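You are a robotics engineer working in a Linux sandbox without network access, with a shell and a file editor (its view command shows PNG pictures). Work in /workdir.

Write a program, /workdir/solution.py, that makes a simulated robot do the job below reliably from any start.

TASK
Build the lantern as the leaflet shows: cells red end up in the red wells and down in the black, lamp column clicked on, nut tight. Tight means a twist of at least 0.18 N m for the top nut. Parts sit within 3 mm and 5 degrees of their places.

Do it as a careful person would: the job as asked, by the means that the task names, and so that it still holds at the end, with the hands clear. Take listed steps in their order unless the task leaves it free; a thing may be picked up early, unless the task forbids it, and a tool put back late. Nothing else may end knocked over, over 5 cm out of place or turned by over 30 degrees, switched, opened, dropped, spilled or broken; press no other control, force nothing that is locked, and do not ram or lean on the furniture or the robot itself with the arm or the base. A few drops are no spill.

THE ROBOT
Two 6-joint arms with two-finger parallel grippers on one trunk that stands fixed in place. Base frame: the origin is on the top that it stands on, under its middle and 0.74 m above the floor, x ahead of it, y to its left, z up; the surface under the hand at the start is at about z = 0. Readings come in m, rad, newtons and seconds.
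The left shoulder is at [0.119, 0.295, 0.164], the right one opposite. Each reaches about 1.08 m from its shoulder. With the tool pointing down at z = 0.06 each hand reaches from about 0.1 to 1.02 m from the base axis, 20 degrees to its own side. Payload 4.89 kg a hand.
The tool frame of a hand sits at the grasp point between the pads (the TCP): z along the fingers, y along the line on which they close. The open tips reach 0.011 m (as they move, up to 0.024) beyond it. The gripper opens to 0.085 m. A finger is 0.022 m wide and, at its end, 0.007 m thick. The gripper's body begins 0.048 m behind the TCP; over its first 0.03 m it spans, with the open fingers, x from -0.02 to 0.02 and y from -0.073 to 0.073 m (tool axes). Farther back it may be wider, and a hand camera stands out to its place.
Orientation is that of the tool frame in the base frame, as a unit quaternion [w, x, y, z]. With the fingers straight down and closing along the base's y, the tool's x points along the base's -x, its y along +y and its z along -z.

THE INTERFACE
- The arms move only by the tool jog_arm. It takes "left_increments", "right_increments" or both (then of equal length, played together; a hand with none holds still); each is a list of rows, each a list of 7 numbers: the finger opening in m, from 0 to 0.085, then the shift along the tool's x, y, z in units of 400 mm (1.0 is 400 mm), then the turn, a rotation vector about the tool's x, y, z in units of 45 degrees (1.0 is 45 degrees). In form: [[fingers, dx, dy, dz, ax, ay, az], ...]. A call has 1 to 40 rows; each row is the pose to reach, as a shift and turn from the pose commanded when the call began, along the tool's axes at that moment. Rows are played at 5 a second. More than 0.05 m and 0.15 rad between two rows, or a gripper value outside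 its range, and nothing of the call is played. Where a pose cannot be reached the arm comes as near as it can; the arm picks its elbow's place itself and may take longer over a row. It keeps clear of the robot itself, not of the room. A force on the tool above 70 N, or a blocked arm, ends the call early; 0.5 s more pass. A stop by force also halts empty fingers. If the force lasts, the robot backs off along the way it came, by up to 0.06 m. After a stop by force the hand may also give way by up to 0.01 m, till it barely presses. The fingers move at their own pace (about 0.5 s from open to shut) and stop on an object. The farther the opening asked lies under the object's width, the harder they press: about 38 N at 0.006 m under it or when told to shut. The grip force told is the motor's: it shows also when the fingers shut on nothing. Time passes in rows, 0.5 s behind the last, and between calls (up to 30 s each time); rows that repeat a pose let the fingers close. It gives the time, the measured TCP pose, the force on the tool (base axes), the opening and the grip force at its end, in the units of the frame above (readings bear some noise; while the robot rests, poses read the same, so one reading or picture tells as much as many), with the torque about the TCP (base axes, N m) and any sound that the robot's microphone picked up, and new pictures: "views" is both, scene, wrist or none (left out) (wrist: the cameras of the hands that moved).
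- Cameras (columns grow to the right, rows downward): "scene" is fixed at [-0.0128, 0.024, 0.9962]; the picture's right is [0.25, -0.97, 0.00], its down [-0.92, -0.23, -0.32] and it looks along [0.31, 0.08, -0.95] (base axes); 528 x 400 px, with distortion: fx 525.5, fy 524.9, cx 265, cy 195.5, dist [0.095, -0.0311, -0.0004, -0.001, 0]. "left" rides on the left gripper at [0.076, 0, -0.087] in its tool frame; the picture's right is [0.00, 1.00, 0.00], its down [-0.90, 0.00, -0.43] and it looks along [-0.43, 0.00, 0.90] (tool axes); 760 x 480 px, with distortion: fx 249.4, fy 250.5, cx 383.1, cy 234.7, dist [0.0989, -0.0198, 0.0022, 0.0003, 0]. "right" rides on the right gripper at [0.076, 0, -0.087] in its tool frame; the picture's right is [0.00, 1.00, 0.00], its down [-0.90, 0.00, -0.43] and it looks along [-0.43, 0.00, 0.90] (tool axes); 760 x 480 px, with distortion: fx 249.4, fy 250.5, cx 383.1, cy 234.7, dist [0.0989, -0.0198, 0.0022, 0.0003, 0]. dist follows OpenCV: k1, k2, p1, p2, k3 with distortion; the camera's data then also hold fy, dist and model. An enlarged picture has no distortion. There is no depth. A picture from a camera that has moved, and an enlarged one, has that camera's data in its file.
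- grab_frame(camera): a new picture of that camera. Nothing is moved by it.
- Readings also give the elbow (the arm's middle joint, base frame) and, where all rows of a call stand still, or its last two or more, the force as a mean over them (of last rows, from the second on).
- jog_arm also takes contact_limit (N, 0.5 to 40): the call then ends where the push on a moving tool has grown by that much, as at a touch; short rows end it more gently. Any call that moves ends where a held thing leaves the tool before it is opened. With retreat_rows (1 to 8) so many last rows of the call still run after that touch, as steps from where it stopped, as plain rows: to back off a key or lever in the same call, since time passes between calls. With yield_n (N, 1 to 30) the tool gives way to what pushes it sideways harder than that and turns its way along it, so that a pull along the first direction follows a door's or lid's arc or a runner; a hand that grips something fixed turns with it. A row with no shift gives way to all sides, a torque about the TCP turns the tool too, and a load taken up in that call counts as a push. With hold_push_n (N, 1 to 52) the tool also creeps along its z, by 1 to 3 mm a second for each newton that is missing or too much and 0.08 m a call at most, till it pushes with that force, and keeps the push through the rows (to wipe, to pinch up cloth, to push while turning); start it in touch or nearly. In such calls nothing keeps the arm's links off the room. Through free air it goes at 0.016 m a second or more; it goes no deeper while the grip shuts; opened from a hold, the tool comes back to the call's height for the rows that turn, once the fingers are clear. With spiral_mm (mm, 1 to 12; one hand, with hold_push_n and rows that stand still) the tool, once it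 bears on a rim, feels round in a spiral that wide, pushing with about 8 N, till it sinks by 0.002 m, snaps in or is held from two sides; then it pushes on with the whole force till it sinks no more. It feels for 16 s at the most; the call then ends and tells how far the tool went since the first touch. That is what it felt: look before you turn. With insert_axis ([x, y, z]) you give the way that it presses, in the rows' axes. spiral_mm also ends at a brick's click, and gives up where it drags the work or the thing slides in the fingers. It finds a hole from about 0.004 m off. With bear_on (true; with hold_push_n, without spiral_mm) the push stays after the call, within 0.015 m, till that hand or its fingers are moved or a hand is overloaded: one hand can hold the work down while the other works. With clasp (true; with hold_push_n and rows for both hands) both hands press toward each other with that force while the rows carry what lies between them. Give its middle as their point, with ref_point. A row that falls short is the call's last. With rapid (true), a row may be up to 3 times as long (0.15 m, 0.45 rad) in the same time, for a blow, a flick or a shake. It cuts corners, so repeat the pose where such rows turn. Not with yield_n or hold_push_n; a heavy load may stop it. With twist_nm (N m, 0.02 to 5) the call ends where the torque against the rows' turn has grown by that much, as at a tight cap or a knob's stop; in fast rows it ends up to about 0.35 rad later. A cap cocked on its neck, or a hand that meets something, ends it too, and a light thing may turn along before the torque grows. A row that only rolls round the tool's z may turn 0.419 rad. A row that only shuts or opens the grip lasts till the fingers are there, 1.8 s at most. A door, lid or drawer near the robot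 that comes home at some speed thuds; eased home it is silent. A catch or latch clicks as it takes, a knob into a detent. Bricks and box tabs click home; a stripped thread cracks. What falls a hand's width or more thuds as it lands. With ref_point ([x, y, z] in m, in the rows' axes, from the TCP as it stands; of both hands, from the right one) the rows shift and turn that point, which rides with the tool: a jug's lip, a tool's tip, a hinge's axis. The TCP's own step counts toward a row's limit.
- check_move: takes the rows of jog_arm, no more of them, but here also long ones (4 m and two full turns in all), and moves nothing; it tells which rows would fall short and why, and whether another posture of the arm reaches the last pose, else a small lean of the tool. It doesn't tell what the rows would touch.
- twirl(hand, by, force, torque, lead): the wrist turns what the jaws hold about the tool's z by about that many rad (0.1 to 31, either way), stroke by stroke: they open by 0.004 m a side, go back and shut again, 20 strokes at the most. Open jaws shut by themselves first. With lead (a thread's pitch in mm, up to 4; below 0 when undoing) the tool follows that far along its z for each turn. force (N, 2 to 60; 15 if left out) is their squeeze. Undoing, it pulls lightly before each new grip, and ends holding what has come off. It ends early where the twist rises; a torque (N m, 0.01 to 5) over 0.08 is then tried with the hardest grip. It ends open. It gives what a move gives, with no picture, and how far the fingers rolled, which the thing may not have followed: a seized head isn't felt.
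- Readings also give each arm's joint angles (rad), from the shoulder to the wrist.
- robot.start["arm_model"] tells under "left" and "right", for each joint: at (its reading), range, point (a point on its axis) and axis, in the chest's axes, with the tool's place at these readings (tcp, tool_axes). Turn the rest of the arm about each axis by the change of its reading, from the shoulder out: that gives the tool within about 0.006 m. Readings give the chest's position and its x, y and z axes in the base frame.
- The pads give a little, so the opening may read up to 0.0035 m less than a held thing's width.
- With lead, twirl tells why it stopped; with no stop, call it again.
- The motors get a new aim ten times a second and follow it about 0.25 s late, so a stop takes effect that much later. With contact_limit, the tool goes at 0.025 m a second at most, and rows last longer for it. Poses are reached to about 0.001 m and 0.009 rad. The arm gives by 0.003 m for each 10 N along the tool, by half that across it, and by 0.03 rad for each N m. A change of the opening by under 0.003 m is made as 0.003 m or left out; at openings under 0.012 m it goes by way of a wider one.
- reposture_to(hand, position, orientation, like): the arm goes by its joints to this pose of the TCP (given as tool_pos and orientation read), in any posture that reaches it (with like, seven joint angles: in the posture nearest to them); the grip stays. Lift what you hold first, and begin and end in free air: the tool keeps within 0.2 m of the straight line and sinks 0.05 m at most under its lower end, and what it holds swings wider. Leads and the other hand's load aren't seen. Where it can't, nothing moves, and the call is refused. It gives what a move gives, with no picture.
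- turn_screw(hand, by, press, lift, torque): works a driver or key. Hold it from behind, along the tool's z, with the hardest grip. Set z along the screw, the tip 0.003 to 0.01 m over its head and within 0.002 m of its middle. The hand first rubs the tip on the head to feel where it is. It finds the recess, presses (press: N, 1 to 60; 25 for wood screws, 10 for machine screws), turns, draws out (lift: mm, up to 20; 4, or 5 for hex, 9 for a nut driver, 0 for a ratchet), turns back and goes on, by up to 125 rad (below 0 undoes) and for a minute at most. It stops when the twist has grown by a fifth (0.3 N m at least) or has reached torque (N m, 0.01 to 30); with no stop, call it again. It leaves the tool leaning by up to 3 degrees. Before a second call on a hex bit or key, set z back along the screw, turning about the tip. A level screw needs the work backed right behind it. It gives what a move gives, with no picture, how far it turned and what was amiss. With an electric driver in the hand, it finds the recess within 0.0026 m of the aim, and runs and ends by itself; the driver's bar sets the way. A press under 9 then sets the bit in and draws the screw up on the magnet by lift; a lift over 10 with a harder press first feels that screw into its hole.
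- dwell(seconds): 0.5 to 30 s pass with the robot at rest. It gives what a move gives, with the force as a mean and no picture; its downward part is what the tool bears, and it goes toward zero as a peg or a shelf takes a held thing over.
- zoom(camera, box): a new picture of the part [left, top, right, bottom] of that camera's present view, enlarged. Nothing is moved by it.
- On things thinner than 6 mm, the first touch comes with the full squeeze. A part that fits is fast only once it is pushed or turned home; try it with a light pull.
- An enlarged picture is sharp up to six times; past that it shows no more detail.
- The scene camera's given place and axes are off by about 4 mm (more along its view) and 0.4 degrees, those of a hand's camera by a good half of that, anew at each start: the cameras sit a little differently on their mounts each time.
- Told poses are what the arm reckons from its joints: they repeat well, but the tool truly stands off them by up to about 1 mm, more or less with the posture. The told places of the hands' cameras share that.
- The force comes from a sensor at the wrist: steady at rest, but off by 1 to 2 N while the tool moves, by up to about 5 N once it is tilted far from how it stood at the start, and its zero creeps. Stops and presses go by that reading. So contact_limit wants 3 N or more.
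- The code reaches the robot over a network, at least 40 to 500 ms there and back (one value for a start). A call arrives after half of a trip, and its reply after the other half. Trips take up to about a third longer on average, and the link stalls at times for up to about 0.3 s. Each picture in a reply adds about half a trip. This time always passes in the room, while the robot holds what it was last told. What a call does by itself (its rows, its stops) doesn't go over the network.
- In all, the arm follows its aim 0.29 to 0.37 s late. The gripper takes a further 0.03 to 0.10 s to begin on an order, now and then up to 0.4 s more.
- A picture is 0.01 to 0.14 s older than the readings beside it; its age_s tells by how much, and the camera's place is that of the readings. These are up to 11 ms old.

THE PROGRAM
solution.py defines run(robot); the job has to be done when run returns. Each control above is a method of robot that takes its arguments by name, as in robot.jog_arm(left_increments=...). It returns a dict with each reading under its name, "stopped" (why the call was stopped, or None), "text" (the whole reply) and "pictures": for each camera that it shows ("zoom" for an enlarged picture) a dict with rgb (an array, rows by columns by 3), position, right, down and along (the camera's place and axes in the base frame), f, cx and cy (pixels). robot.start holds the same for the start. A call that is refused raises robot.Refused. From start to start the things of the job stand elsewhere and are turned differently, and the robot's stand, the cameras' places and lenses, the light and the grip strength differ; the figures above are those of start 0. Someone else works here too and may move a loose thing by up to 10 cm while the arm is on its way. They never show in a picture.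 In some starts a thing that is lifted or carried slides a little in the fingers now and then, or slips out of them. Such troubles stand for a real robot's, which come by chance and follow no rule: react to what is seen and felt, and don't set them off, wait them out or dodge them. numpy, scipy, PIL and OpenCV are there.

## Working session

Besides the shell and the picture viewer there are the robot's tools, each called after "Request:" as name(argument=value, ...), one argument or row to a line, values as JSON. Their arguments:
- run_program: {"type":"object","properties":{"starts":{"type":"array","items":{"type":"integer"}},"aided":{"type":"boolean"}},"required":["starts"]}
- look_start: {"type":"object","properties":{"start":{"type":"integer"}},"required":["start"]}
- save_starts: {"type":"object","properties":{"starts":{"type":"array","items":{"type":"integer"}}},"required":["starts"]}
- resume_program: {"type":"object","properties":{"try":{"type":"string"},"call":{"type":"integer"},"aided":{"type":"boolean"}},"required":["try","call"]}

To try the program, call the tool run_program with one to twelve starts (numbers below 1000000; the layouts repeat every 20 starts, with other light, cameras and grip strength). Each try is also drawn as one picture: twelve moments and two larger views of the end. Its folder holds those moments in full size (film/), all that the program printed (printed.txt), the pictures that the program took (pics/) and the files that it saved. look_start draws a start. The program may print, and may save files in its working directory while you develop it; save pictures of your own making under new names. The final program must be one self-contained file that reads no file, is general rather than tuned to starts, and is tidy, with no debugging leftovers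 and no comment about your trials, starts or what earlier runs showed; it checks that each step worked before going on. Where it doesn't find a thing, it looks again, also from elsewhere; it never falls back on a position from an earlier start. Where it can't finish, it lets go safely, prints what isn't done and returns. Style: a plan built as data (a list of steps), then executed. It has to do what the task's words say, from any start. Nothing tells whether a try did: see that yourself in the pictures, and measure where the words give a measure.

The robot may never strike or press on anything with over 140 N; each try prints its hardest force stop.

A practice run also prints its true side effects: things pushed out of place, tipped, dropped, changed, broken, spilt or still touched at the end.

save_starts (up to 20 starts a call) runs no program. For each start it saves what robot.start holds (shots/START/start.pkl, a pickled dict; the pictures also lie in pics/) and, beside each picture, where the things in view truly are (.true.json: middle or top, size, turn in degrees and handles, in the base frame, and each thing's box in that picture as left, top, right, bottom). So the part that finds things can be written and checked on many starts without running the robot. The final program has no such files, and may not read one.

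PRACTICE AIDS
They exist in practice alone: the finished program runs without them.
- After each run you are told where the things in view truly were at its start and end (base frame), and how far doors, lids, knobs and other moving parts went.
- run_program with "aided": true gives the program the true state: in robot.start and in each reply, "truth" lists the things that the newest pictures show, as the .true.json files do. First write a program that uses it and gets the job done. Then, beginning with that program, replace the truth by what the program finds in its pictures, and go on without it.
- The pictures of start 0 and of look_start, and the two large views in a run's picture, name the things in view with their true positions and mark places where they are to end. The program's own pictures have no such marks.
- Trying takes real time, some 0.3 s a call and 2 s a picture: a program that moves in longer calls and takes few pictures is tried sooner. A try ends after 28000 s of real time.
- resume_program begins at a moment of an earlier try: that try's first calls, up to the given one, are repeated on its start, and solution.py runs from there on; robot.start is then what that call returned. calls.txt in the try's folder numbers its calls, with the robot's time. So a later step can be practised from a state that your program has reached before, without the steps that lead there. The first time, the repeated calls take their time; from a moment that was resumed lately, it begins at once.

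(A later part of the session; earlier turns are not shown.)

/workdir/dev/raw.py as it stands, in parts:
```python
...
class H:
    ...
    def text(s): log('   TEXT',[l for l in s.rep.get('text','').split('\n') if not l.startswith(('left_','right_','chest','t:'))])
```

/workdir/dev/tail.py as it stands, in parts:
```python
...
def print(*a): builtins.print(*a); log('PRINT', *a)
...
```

Request:
run_program(
  starts=[302,304,305,308,309,313,314,315,316,319],
)

```text
start 302: the program ran to its end; ended at 967 s after 482 calls; force stops 0; side effects: none; picture: runs/047_start302/film.png
truly, at the start (base frame, m): lantern base middle [0.263, -0.004, 0.091], turned -160.0 degrees; lantern cell middle [0.16, 0.235, 0.031], turned -180.0 degrees; lantern cell middle [0.16, 0.175, 0.031], turned -180.0 degrees; lantern cell middle [0.22, 0.235, 0.031], turned -180.0 degrees; lantern cell middle [0.22, 0.175, 0.031], turned -180.0 degrees; cell cover middle [0.187, -0.192, 0.032], turned -180.0 degrees; reflector cone middle [0.19, 0.12, 0.014], turned -180.0 degrees; lantern globe middle [0.186, -0.315, 0.044], turned -180.0 degrees; lantern hood middle [0.312, -0.229, 0.022], turned -180.0 degrees; lamp column middle [0.28, 0.235, 0.026], turned -180.0 degrees; top nut middle [0.28, 0.135, 0.014], turned -180.0 degrees; lantern leaflet middle [0.515, -0.01, 0.133], turned -84.0 degrees; blue shorts middle [0.321, 0.491, 0.034], its own corners (two of the hem, then the upper outer ends) [[0.331, 0.537, 0.001], [0.202, 0.528, 0.001], [0.203, 0.424, 0.005], [0.351, 0.398, 0.002]], the middle of its top edge [0.245, 0.471, 0.001], 18% lying open; cell tray middle [0.22, 0.18, 0.007], turned -90.0 degrees
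truly, at the end (base frame, m): lantern base middle [0.261, -0.006, 0.091], turned -164.0 degrees; cell cover middle [0.26, -0.006, 0.06], turned -110.0 degrees; lantern globe middle [0.26, -0.006, 0.105], turned 175.0 degrees; lantern hood middle [0.26, -0.006, 0.152], turned -169.0 degrees; lamp column middle [0.26, -0.006, 0.106], turned 176.0 degrees; top nut middle [0.261, -0.006, 0.175], turned 132.0 degrees
The nut is tight at 0.30 N m.

start 304: the program ran to its end; ended at 1021 s after 477 calls; force stops 0; side effects: none; picture: runs/047_start304/film.png
truly, at the start (base frame, m): lantern base middle [0.217, -0.054, 0.091], turned -17.0 degrees; lantern cell middle [0.21, 0.185, 0.031], turned 180.0 degrees; lantern cell middle [0.21, 0.125, 0.031], turned 180.0 degrees; lantern cell middle [0.27, 0.185, 0.031], turned 180.0 degrees; lantern cell middle [0.27, 0.125, 0.031], turned 180.0 degrees; cell cover middle [0.237, -0.242, 0.032], turned 180.0 degrees; reflector cone middle [0.24, 0.07, 0.014], turned 180.0 degrees; lantern globe middle [0.235, -0.365, 0.044], turned 180.0 degrees; lantern hood middle [0.361, -0.28, 0.022], turned 180.0 degrees; lamp column middle [0.33, 0.185, 0.026], turned 180.0 degrees; top nut middle [0.33, 0.085, 0.014], turned 180.0 degrees; lantern leaflet middle [0.579, -0.126, 0.133], turned -92.0 degrees; blue shorts middle [0.371, 0.441, 0.034], its own corners (two of the hem, then the upper outer ends) [[0.381, 0.487, 0.001], [0.252, 0.478, 0.001], [0.253, 0.373, 0.005], [0.401, 0.348, 0.002]], the middle of its top edge [0.295, 0.421, 0.001], 18% lying open; cell tray middle [0.27, 0.13, 0.007], turned -90.0 degrees; globe tray middle [0.295, -0.3, 0.007], turned -90.0 degrees
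truly, at the end (base frame, m): lantern base middle [0.216, -0.054, 0.091], turned -25.0 degrees; cell cover middle [0.216, -0.054, 0.06], turned -169.0 degrees; lantern globe middle [0.216, -0.055, 0.105], turned -177.0 degrees; lantern hood middle [0.216, -0.054, 0.152], turned 171.0 degrees; lamp column middle [0.216, -0.054, 0.106], turned 158.0 degrees; top nut middle [0.216, -0.054, 0.175], turned 139.0 degrees
The nut is tight at 0.29 N m.

start 305: the program ran to its end; ended at 819 s after 481 calls; force stops 0; side effects: none; picture: runs/047_start305/film.png
truly, at the start (base frame, m): lantern base middle [0.231, 0.049, 0.091], turned -177.0 degrees; lantern cell middle [0.26, 0.335, 0.031], turned -180.0 degrees; lantern cell middle [0.26, 0.275, 0.031], turned -180.0 degrees; lantern cell middle [0.32, 0.335, 0.031], turned -180.0 degrees; lantern cell middle [0.32, 0.275, 0.031], turned -180.0 degrees; cell cover middle [0.286, -0.098, 0.032], turned 178.0 degrees; reflector cone middle [0.29, 0.22, 0.014], turned -180.0 degrees; lantern globe middle [0.281, -0.221, 0.044], turned 178.0 degrees; lantern hood middle [0.409, -0.14, 0.022], turned 178.0 degrees; lamp column middle [0.38, 0.335, 0.026], turned -180.0 degrees; top nut middle [0.38, 0.235, 0.014], turned -180.0 degrees; lantern leaflet middle [0.618, 0.104, 0.133], turned -83.0 degrees; blue shorts middle [0.421, 0.591, 0.034], its own corners (two of the hem, then the upper outer ends) [[0.431, 0.637, 0.001], [0.302, 0.628, 0.001], [0.303, 0.524, 0.005], [0.451, 0.498, 0.002]], the middle of its top edge [0.345, 0.571, 0.001], 18% lying open; globe tray middle [0.343, -0.158, 0.007], turned -92.0 degrees; cell tray middle [0.32, 0.28, 0.007], turned -90.0 degrees
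truly, at the end (base frame, m): lantern base middle [0.227, 0.05, 0.091], turned 179.0 degrees; lantern cell middle [0.207, 0.071, 0.037], turned -151.0 degrees; lantern cell middle [0.248, 0.07, 0.037], turned -85.0 degrees; cell cover middle [0.226, 0.049, 0.06], turned -161.0 degrees; lantern globe middle [0.226, 0.05, 0.105], turned 179.0 degrees; lantern hood middle [0.226, 0.05, 0.152], turned 173.0 degrees; lamp column middle [0.226, 0.049, 0.106], turned 160.0 degrees; top nut middle [0.227, 0.05, 0.175], turned 149.0 degrees
The nut is tight at 0.29 N m.

start 308: the program ran to its end; ended at 957 s after 498 calls; force stops 0; side effects: none; picture: runs/047_start308/film.png
truly, at the start (base frame, m): lantern base middle [0.329, 0.026, 0.091], turned 33.0 degrees; lantern cell middle [0.26, 0.285, 0.031], turned 180.0 degrees; lantern cell middle [0.26, 0.225, 0.031], turned 180.0 degrees; lantern cell middle [0.32, 0.285, 0.031], turned 180.0 degrees; lantern cell middle [0.32, 0.225, 0.031], turned 180.0 degrees; cell cover middle [0.278, -0.155, 0.032], turned -176.0 degrees; reflector cone middle [0.29, 0.17, 0.014], turned 180.0 degrees; lantern globe middle [0.284, -0.277, 0.044], turned -176.0 degrees; lantern hood middle [0.404, -0.184, 0.022], turned -176.0 degrees; lamp column middle [0.38, 0.285, 0.026], turned 180.0 degrees; top nut middle [0.38, 0.185, 0.014], turned 180.0 degrees; lantern leaflet middle [0.619, -0.058, 0.133], turned -91.0 degrees; blue shorts middle [0.421, 0.541, 0.034], its own corners (two of the hem, then the upper outer ends) [[0.431, 0.587, 0.001], [0.302, 0.578, 0.001], [0.303, 0.473, 0.005], [0.451, 0.448, 0.002]], the middle of its top edge [0.345, 0.521, 0.001], 18% lying open; globe tray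 middle [0.34, -0.209, 0.007], turned -86.0 degrees; cell tray middle [0.32, 0.23, 0.007], turned -90.0 degrees
truly, at the end (base frame, m): lantern base middle [0.328, 0.025, 0.091], turned 31.0 degrees; cell cover middle [0.328, 0.024, 0.06], turned -163.0 degrees; lantern globe middle [0.328, 0.024, 0.105], turned -165.0 degrees; lantern hood middle [0.328, 0.025, 0.152], turned -164.0 degrees; lamp column middle [0.328, 0.024, 0.106], turned -151.0 degrees; top nut middle [0.328, 0.025, 0.175], turned 142.0 degrees
cell into the second red well, red end up: the cell is not where it was
The nut is tight at 0.28 N m.

start 309: the program ran to its end; ended at 834 s after 497 calls; force stops 0; side effects: none; picture: runs/047_start309/film.png
truly, at the start (base frame, m): lantern base middle [0.185, -0.069, 0.091], turned -104.0 degrees; lantern cell middle [0.21, 0.185, 0.031], turned -180.0 degrees; lantern cell middle [0.21, 0.125, 0.031], turned -180.0 degrees; lantern cell middle [0.27, 0.185, 0.031], turned -180.0 degrees; lantern cell middle [0.27, 0.125, 0.031], turned -180.0 degrees; cell cover middle [0.237, -0.242, 0.032], turned 180.0 degrees; reflector cone middle [0.24, 0.07, 0.014], turned -180.0 degrees; lantern globe middle [0.235, -0.365, 0.044], turned 180.0 degrees; lantern hood middle [0.361, -0.28, 0.022], turned 180.0 degrees; lamp column middle [0.33, 0.185, 0.026], turned -180.0 degrees; top nut middle [0.33, 0.085, 0.014], turned -180.0 degrees; lantern leaflet middle [0.575, -0.038, 0.133], turned -95.0 degrees; globe tray middle [0.295, -0.3, 0.007], turned -90.0 degrees; blue shorts middle [0.371, 0.441, 0.034], its own corners (two of the hem, then the upper outer ends) [[0.381, 0.487, 0.001], [0.252, 0.478, 0.001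], [0.253, 0.374, 0.005], [0.401, 0.348, 0.002]], the middle of its top edge [0.295, 0.421, 0.001], 18% lying open; cell tray middle [0.27, 0.13, 0.007], turned -90.0 degrees
truly, at the end (base frame, m): lantern base middle [0.185, -0.067, 0.091], turned -106.0 degrees; cell cover middle [0.185, -0.066, 0.06], turned 178.0 degrees; lantern globe middle [0.186, -0.066, 0.105], turned 176.0 degrees; lantern hood middle [0.186, -0.066, 0.152], turned 179.0 degrees; lamp column middle [0.185, -0.066, 0.106], turned 163.0 degrees; top nut middle [0.185, -0.067, 0.175], turned 135.0 degrees
The nut is tight at 0.31 N m.

start 313: the program ran to its end; ended at 885 s after 494 calls; force stops 0; side effects: none; picture: runs/047_start313/film.png
truly, at the start (base frame, m): lantern base middle [0.347, -0.018, 0.091], turned -54.0 degrees; lantern cell middle [0.26, 0.235, 0.031], turned 180.0 degrees; lantern cell middle [0.26, 0.175, 0.031], turned 180.0 degrees; lantern cell middle [0.32, 0.235, 0.031], turned 180.0 degrees; lantern cell middle [0.32, 0.175, 0.031], turned 180.0 degrees; cell cover middle [0.281, -0.187, 0.032], turned -178.0 degrees; reflector cone middle [0.29, 0.12, 0.014], turned 180.0 degrees; lantern globe middle [0.283, -0.31, 0.044], turned -178.0 degrees; lantern hood middle [0.407, -0.22, 0.022], turned -178.0 degrees; lamp column middle [0.38, 0.235, 0.026], turned 180.0 degrees; top nut middle [0.38, 0.135, 0.014], turned 180.0 degrees; lantern leaflet middle [0.594, 0.078, 0.133], turned -89.0 degrees; blue shorts middle [0.421, 0.491, 0.034], its own corners (two of the hem, then the upper outer ends) [[0.431, 0.537, 0.001], [0.302, 0.528, 0.001], [0.303, 0.423, 0.005], [0.451, 0.398, 0.002]], the middle of its top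 edge [0.345, 0.471, 0.001], 18% lying open; globe tray middle [0.341, -0.243, 0.007], turned -88.0 degrees; cell tray middle [0.32, 0.18, 0.007], turned -90.0 degrees
truly, at the end (base frame, m): lantern base middle [0.346, -0.02, 0.091], turned -55.0 degrees; cell cover middle [0.346, -0.02, 0.06], turned -179.0 degrees; lantern globe middle [0.346, -0.021, 0.105], turned -166.0 degrees; lantern hood middle [0.346, -0.02, 0.152], turned 177.0 degrees; lamp column middle [0.346, -0.02, 0.106], turned -169.0 degrees; top nut middle [0.346, -0.02, 0.175], turned 150.0 degrees
cell into the first red well, red end up: the fingers met something beside the cell
cell into the first red well, red end up: the cell slipped out of the right hand
The nut is tight at 0.30 N m.

start 314: the program ran to its end; ended at 976 s after 489 calls; force stops 0; side effects: none; picture: runs/047_start314/film.png
truly, at the start (base frame, m): lantern base middle [0.317, 0.127, 0.091], turned -168.0 degrees; lantern cell middle [0.26, 0.385, 0.031], turned 180.0 degrees; lantern cell middle [0.26, 0.325, 0.031], turned 180.0 degrees; lantern cell middle [0.32, 0.385, 0.031], turned 180.0 degrees; lantern cell middle [0.32, 0.325, 0.031], turned 180.0 degrees; cell cover middle [0.278, -0.04, 0.032], turned -179.0 degrees; reflector cone middle [0.29, 0.27, 0.014], turned 180.0 degrees; lantern globe middle [0.278, -0.164, 0.044], turned -179.0 degrees; lantern hood middle [0.403, -0.077, 0.022], turned -179.0 degrees; lamp column middle [0.38, 0.385, 0.026], turned 180.0 degrees; top nut middle [0.38, 0.285, 0.014], turned 180.0 degrees; blue shorts middle [0.421, 0.641, 0.034], its own corners (two of the hem, then the upper outer ends) [[0.432, 0.687, 0.001], [0.302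, 0.678, 0.001], [0.303, 0.573, 0.005], [0.451, 0.548, 0.002]], the middle of its top edge [0.345, 0.621, 0.001], 18% lying open; cell tray middle [0.32, 0.33, 0.007], turned -90.0 degrees; lantern leaflet middle [0.621, 0.089, 0.133], turned -87.0 degrees; globe tray middle [0.337, -0.098, 0.007], turned -89.0 degrees
truly, at the end (base frame, m): lantern base middle [0.225, 0.131, 0.091], turned -167.0 degrees; lantern cell middle [0.24, 0.155, 0.037], turned 22.0 degrees; lantern cell middle [0.209, 0.106, 0.037], turned -137.0 degrees; lantern cell middle [0.25, 0.115, 0.037], turned 89.0 degrees; lantern cell middle [0.2, 0.147, 0.037], turned -105.0 degrees; cell cover middle [0.225, 0.13, 0.06], turned -110.0 degrees; reflector cone middle [0.225, 0.13, 0.134], turned 178.0 degrees; lantern globe middle [0.224, 0.13, 0.105], turned -171.0 degrees; lantern hood middle [0.224, 0.13, 0.152], turned -166.0 degrees; lamp column middle [0.225, 0.13, 0.106], turned 163.0 degrees; top nut middle [0.225, 0.131, 0.175], turned 151.0 degrees
calibrate the left camera: the left camera has too few good views of the base
The nut is tight at 0.34 N m.

start 315: the program ran to its end; ended at 858 s after 497 calls; force stops 0; side effects: none; picture: runs/047_start315/film.png
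truly, at the start (base frame, m): lantern base middle [0.344, -0.032, 0.091], turned 31.0 degrees; lantern cell middle [0.26, 0.235, 0.031], turned -180.0 degrees; lantern cell middle [0.26, 0.175, 0.031], turned -180.0 degrees; lantern cell middle [0.32, 0.235, 0.031], turned -180.0 degrees; lantern cell middle [0.32, 0.175, 0.031], turned -180.0 degrees; cell cover middle [0.287, -0.192, 0.032], turned 180.0 degrees; reflector cone middle [0.29, 0.12, 0.014], turned -180.0 degrees; lantern globe middle [0.285, -0.315, 0.044], turned 180.0 degrees; lantern hood middle [0.411, -0.23, 0.022], turned 180.0 degrees; lamp column middle [0.38, 0.235, 0.026], turned -180.0 degrees; top nut middle [0.38, 0.135, 0.014], turned -180.0 degrees; lantern leaflet middle [0.596, -0.002, 0.133], turned -92.0 degrees; blue shorts middle [0.421, 0.491, 0.034], its own corners (two of the hem, then the upper outer ends) [[0.431, 0.537, 0.001], [0.302, 0.528, 0.001], [0.303, 0.424, 0.005], [0.451, 0.398, 0.002]], the middle of its top edge [0.345, 0.471, 0.001], 18% lying open; globe tray middle [0.345, -0.25, 0.007], turned -90.0 degrees; cell tray middle [0.32, 0.18, 0.007], turned -90.0 degrees
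truly, at the end (base frame, m): lantern base middle [0.344, -0.032, 0.091], turned 29.0 degrees; cell cover middle [0.344, -0.031, 0.06], turned -165.0 degrees; lantern globe middle [0.344, -0.032, 0.105], turned -165.0 degrees; lantern hood middle [0.344, -0.032, 0.152], turned 178.0 degrees; lamp column middle [0.344, -0.031, 0.106], turned 179.0 degrees; top nut middle [0.344, -0.032, 0.175], turned 136.0 degrees
cover over the cells: the cover slipped out of the left hand
The nut is tight at 0.35 N m.

start 316: the program ran to its end; ended at 917 s after 496 calls; force stops 0; side effects: none; picture: runs/047_start316/film.png
truly, at the start (base frame, m): lantern base middle [0.238, 0.046, 0.091], turned -73.0 degrees; lantern cell middle [0.26, 0.285, 0.031], turned 180.0 degrees; lantern cell middle [0.26, 0.225, 0.031], turned 180.0 degrees; lantern cell middle [0.32, 0.285, 0.031], turned 180.0 degrees; lantern cell middle [0.32, 0.225, 0.031], turned 180.0 degrees; cell cover middle [0.289, -0.153, 0.032], turned -178.0 degrees; reflector cone middle [0.29, 0.17, 0.014], turned 180.0 degrees; lantern globe middle [0.291, -0.276, 0.044], turned -178.0 degrees; lantern hood middle [0.414, -0.187, 0.022], turned -178.0 degrees; lamp column middle [0.38, 0.285, 0.026], turned 180.0 degrees; top nut middle [0.38, 0.185, 0.014], turned 180.0 degrees; lantern leaflet middle [0.611, -0.037, 0.133], turned -89.0 degrees; blue shorts middle [0.421, 0.541, 0.034], its own corners (two of the hem, then the upper outer ends) [[0.431, 0.587, 0.001], [0.302, 0.578, 0.001], [0.303, 0.473, 0.005], [0.451, 0.448, 0.002]], the middle of its top edge [0.345, 0.521, 0.001], 18% lying open; globe tray middle [0.349, -0.209, 0.007], turned -88.0 degrees
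truly, at the end (base frame, m): lantern base middle [0.237, 0.049, 0.091], turned -73.0 degrees; cell cover middle [0.237, 0.05, 0.06], turned -104.0 degrees; lantern globe middle [0.237, 0.05, 0.105], turned -163.0 degrees; lantern hood middle [0.237, 0.05, 0.152], turned 177.0 degrees; lamp column middle [0.237, 0.05, 0.106], turned -167.0 degrees; top nut middle [0.237, 0.049, 0.175], turned 140.0 degrees
cell into the second red well, red end up: the cell is not where it was
The nut is tight at 0.35 N m.

start 319: the program ran to its end; ended at 1138 s after 545 calls; force stops 0; side effects: none; picture: runs/047_start319/film.png
truly, at the start (base frame, m): lantern base middle [0.321, 0.042, 0.091], turned -101.0 degrees; lantern cell middle [0.26, 0.285, 0.031], turned 180.0 degrees; lantern cell middle [0.26, 0.225, 0.031], turned 180.0 degrees; lantern cell middle [0.32, 0.285, 0.031], turned 180.0 degrees; lantern cell middle [0.32, 0.225, 0.031], turned 180.0 degrees; cell cover middle [0.279, -0.145, 0.032], turned -179.0 degrees; reflector cone middle [0.29, 0.17, 0.014], turned 180.0 degrees; lantern globe middle [0.279, -0.268, 0.044], turned -179.0 degrees; lantern hood middle [0.403, -0.18, 0.022], turned -179.0 degrees; lamp column middle [0.38, 0.285, 0.026], turned 180.0 degrees; top nut middle [0.38, 0.185, 0.014], turned 180.0 degrees; lantern leaflet middle [0.614, -0.006, 0.133], turned -83.0 degrees; blue shorts middle [0.421, 0.541, 0.034], its own corners (two of the hem, then the upper outer ends) [[0.431, 0.587, 0.001], [0.302, 0.578, 0.001], [0.303, 0.473, 0.005], [0.451, 0.448, 0.002]], the middle of its top edge [0.345, 0.521, 0.001], 18% lying open; cell tray middle [0.32, 0.23, 0.007], turned -90.0 degrees; globe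 tray middle [0.338, -0.201, 0.007], turned -89.0 degrees
truly, at the end (base frame, m): lantern base middle [0.319, 0.042, 0.091], turned -103.0 degrees; cell cover middle [0.319, 0.043, 0.06], turned -166.0 degrees; lantern globe middle [0.32, 0.043, 0.105], turned -168.0 degrees; lantern hood middle [0.319, 0.043, 0.152], turned -166.0 degrees; lamp column middle [0.319, 0.043, 0.106], turned -152.0 degrees; top nut middle [0.319, 0.042, 0.175], turned 125.0 degrees
cell into the first red well, red end up: the cell slipped out of the right hand
reflector on the column: the reflector has slid in the left hand
The nut is tight at 0.35 N m.
```

```bash
cd /workdir
python3 - <<'E'
from PIL import Image, ImageDraw
S = (302, 304, 305, 308, 309, 313, 314, 315, 316, 319)
cells, refl = [], []
for s in S:
    d = f'runs/047_start{s}'
    L = [l.split() for l in open(d + '/calls.txt')]
    names = [l[3] for l in L]
    pairs = [i for i in range(9, len(L) - 2) if names[i] == names[i + 1] == 'zoom' and names[i + 2] != 'zoom' and all(n == 'jog_arm' for n in names[i - 9:i])]
    print(s, [L[i][0] for i in pairs])
    import glob, os
    P = sorted(glob.glob(d + '/pics/*_zoom.png'))
    zooms = [i for i, n in enumerate(names) if n == 'zoom']
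    assert len(P) == len(zooms), (len(P), len(zooms))
    cells.append((s, P[zooms.index(pairs[-1])]))
    refl.append((s, P[-14]))
for out, items in (('m1.png', cells), ('m2.png', refl)):
    M = Image.new('RGB', (4 * 420, 3 * 266))
    for k, (s, p) in enumerate(items):
        im = Image.open(p).convert('RGB').resize((420, 266)); ImageDraw.Draw(im).text((4, 4), f'{s} {os.path.basename(p)}', fill=(255, 255, 0)); M.paste(im, (k % 4 * 420, k // 4 * 266))
    M.save(out)
E
```

```text
302 ['89', '147', '212', '279']
304 ['86', '140', '211', '270']
305 ['88', '139', '198', '272']
308 ['90', '160', '225', '292']
309 ['95', '144', '167', '206', '232', '277']
313 ['120', '169', '192', '236', '297']
314 ['109', '168', '233', '293']
315 ['91', '142', '211', '271']
316 ['88', '157', '222', '285']
319 ['118', '178', '202', '241', '308']
```

View /workdir/m1.png

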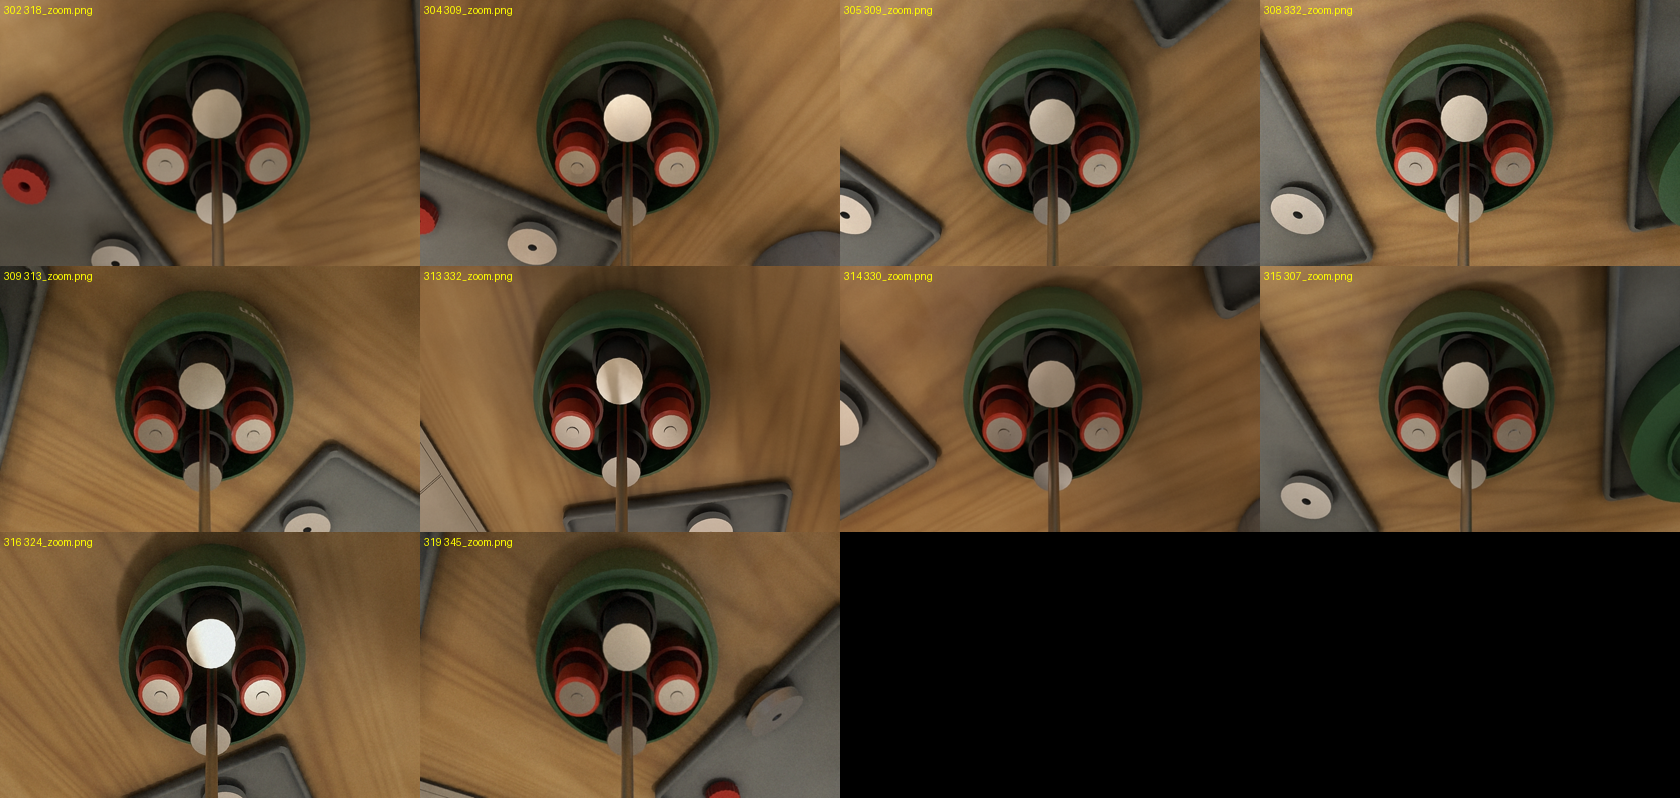

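View /workdir/m2.png

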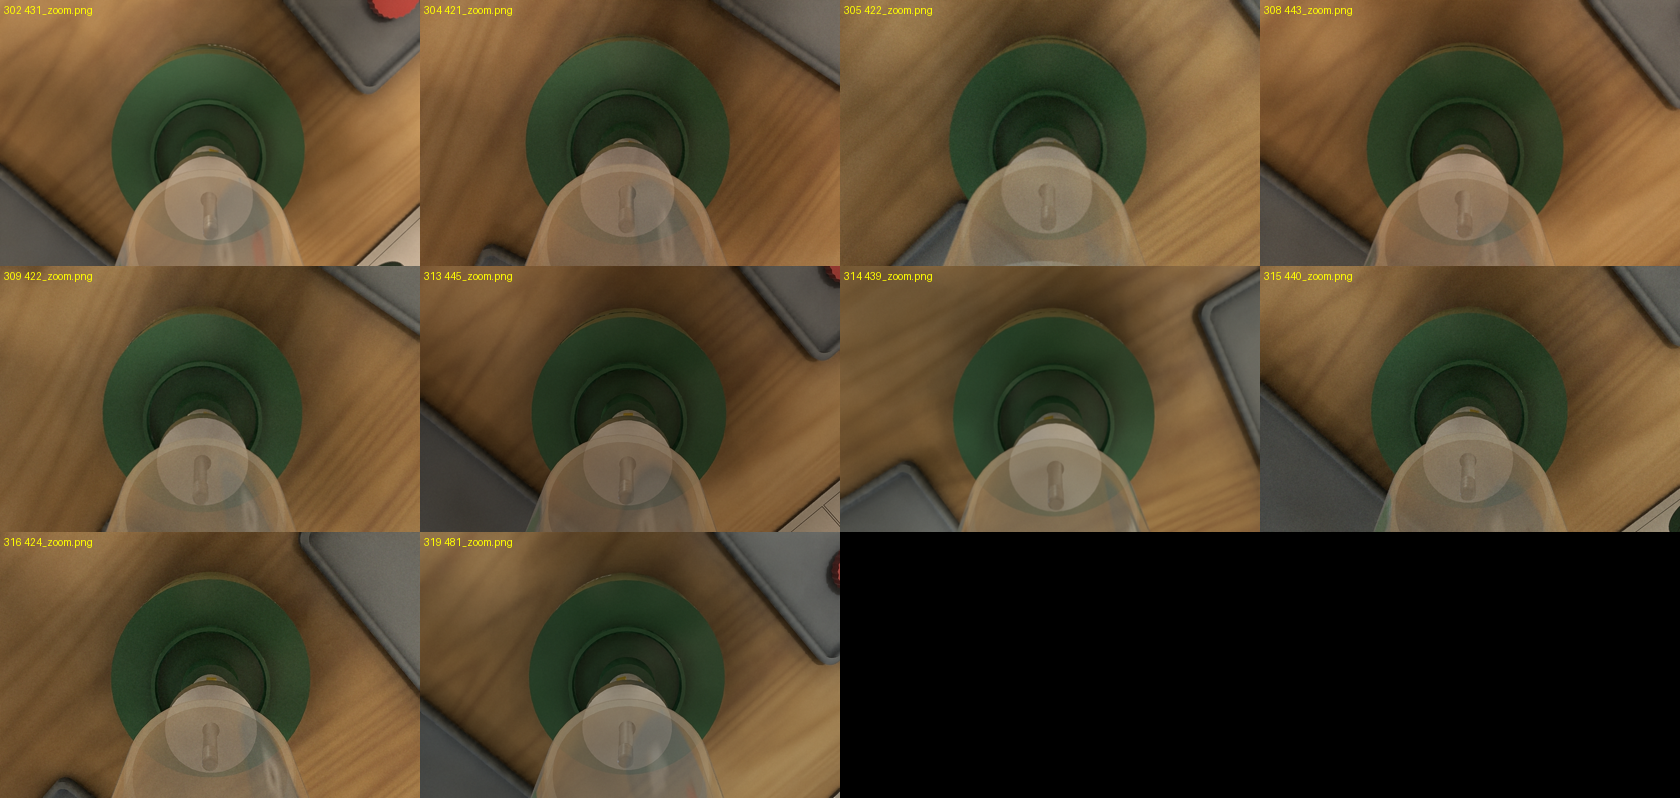

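View /workdir/runs/047_start314/film.png

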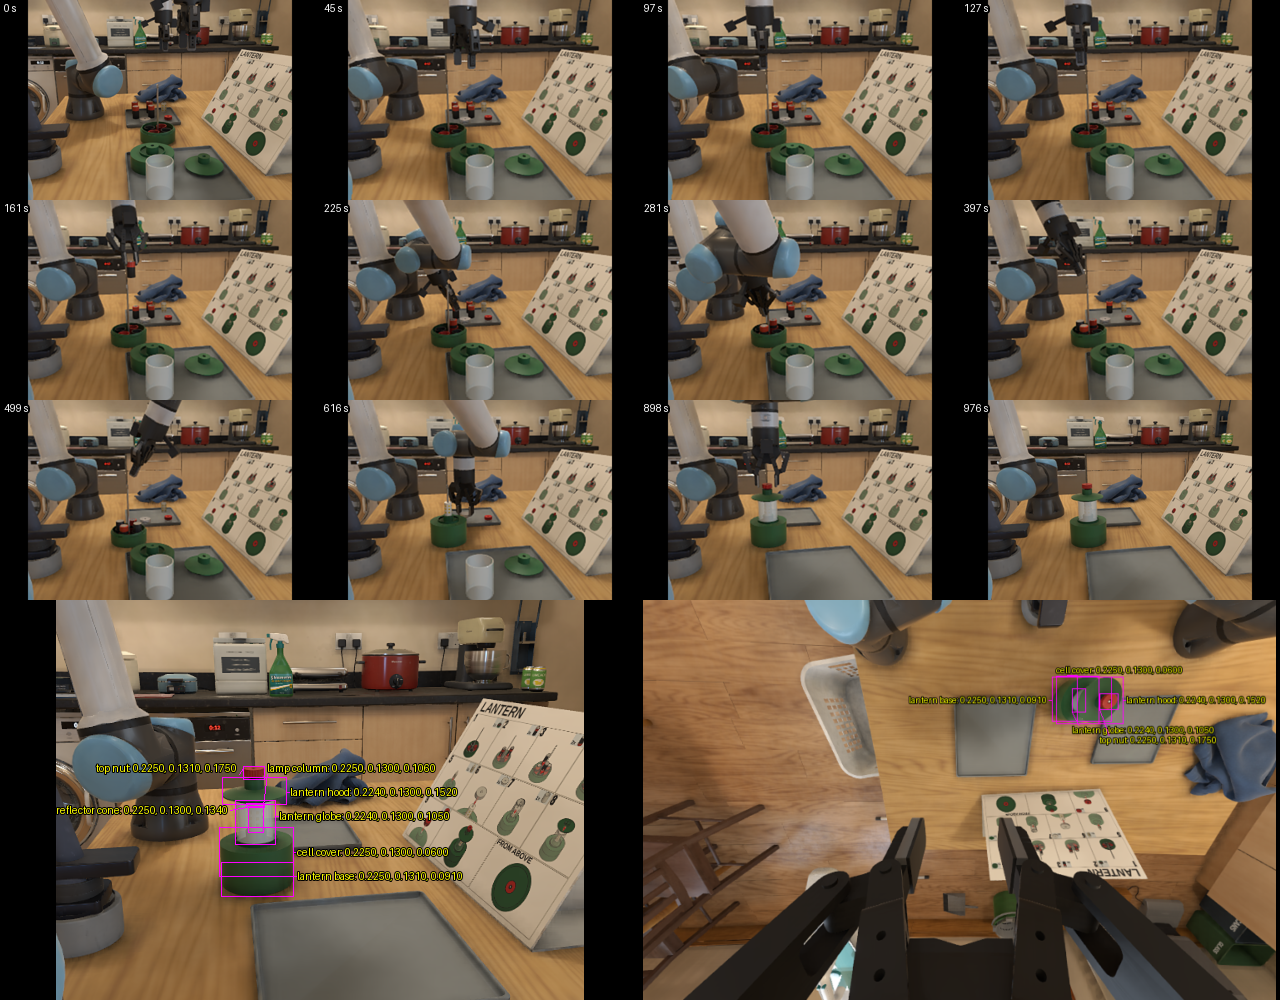

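```bash
cd /workdir; cmp solution.py runs/047_start319/solution.py && echo "same as the tested file"; python3 -m py_compile solution.py && echo compiles; grep -nE "open\(|pickle|truth|^import|^from" solution.py
```

```text
same as the tested file
compiles
8:import itertools
9:from dataclasses import dataclass, replace
11:import cv2
12:import numpy as np
13:from scipy.optimize import least_squares
14:from scipy.spatial.transform import Rotation
```

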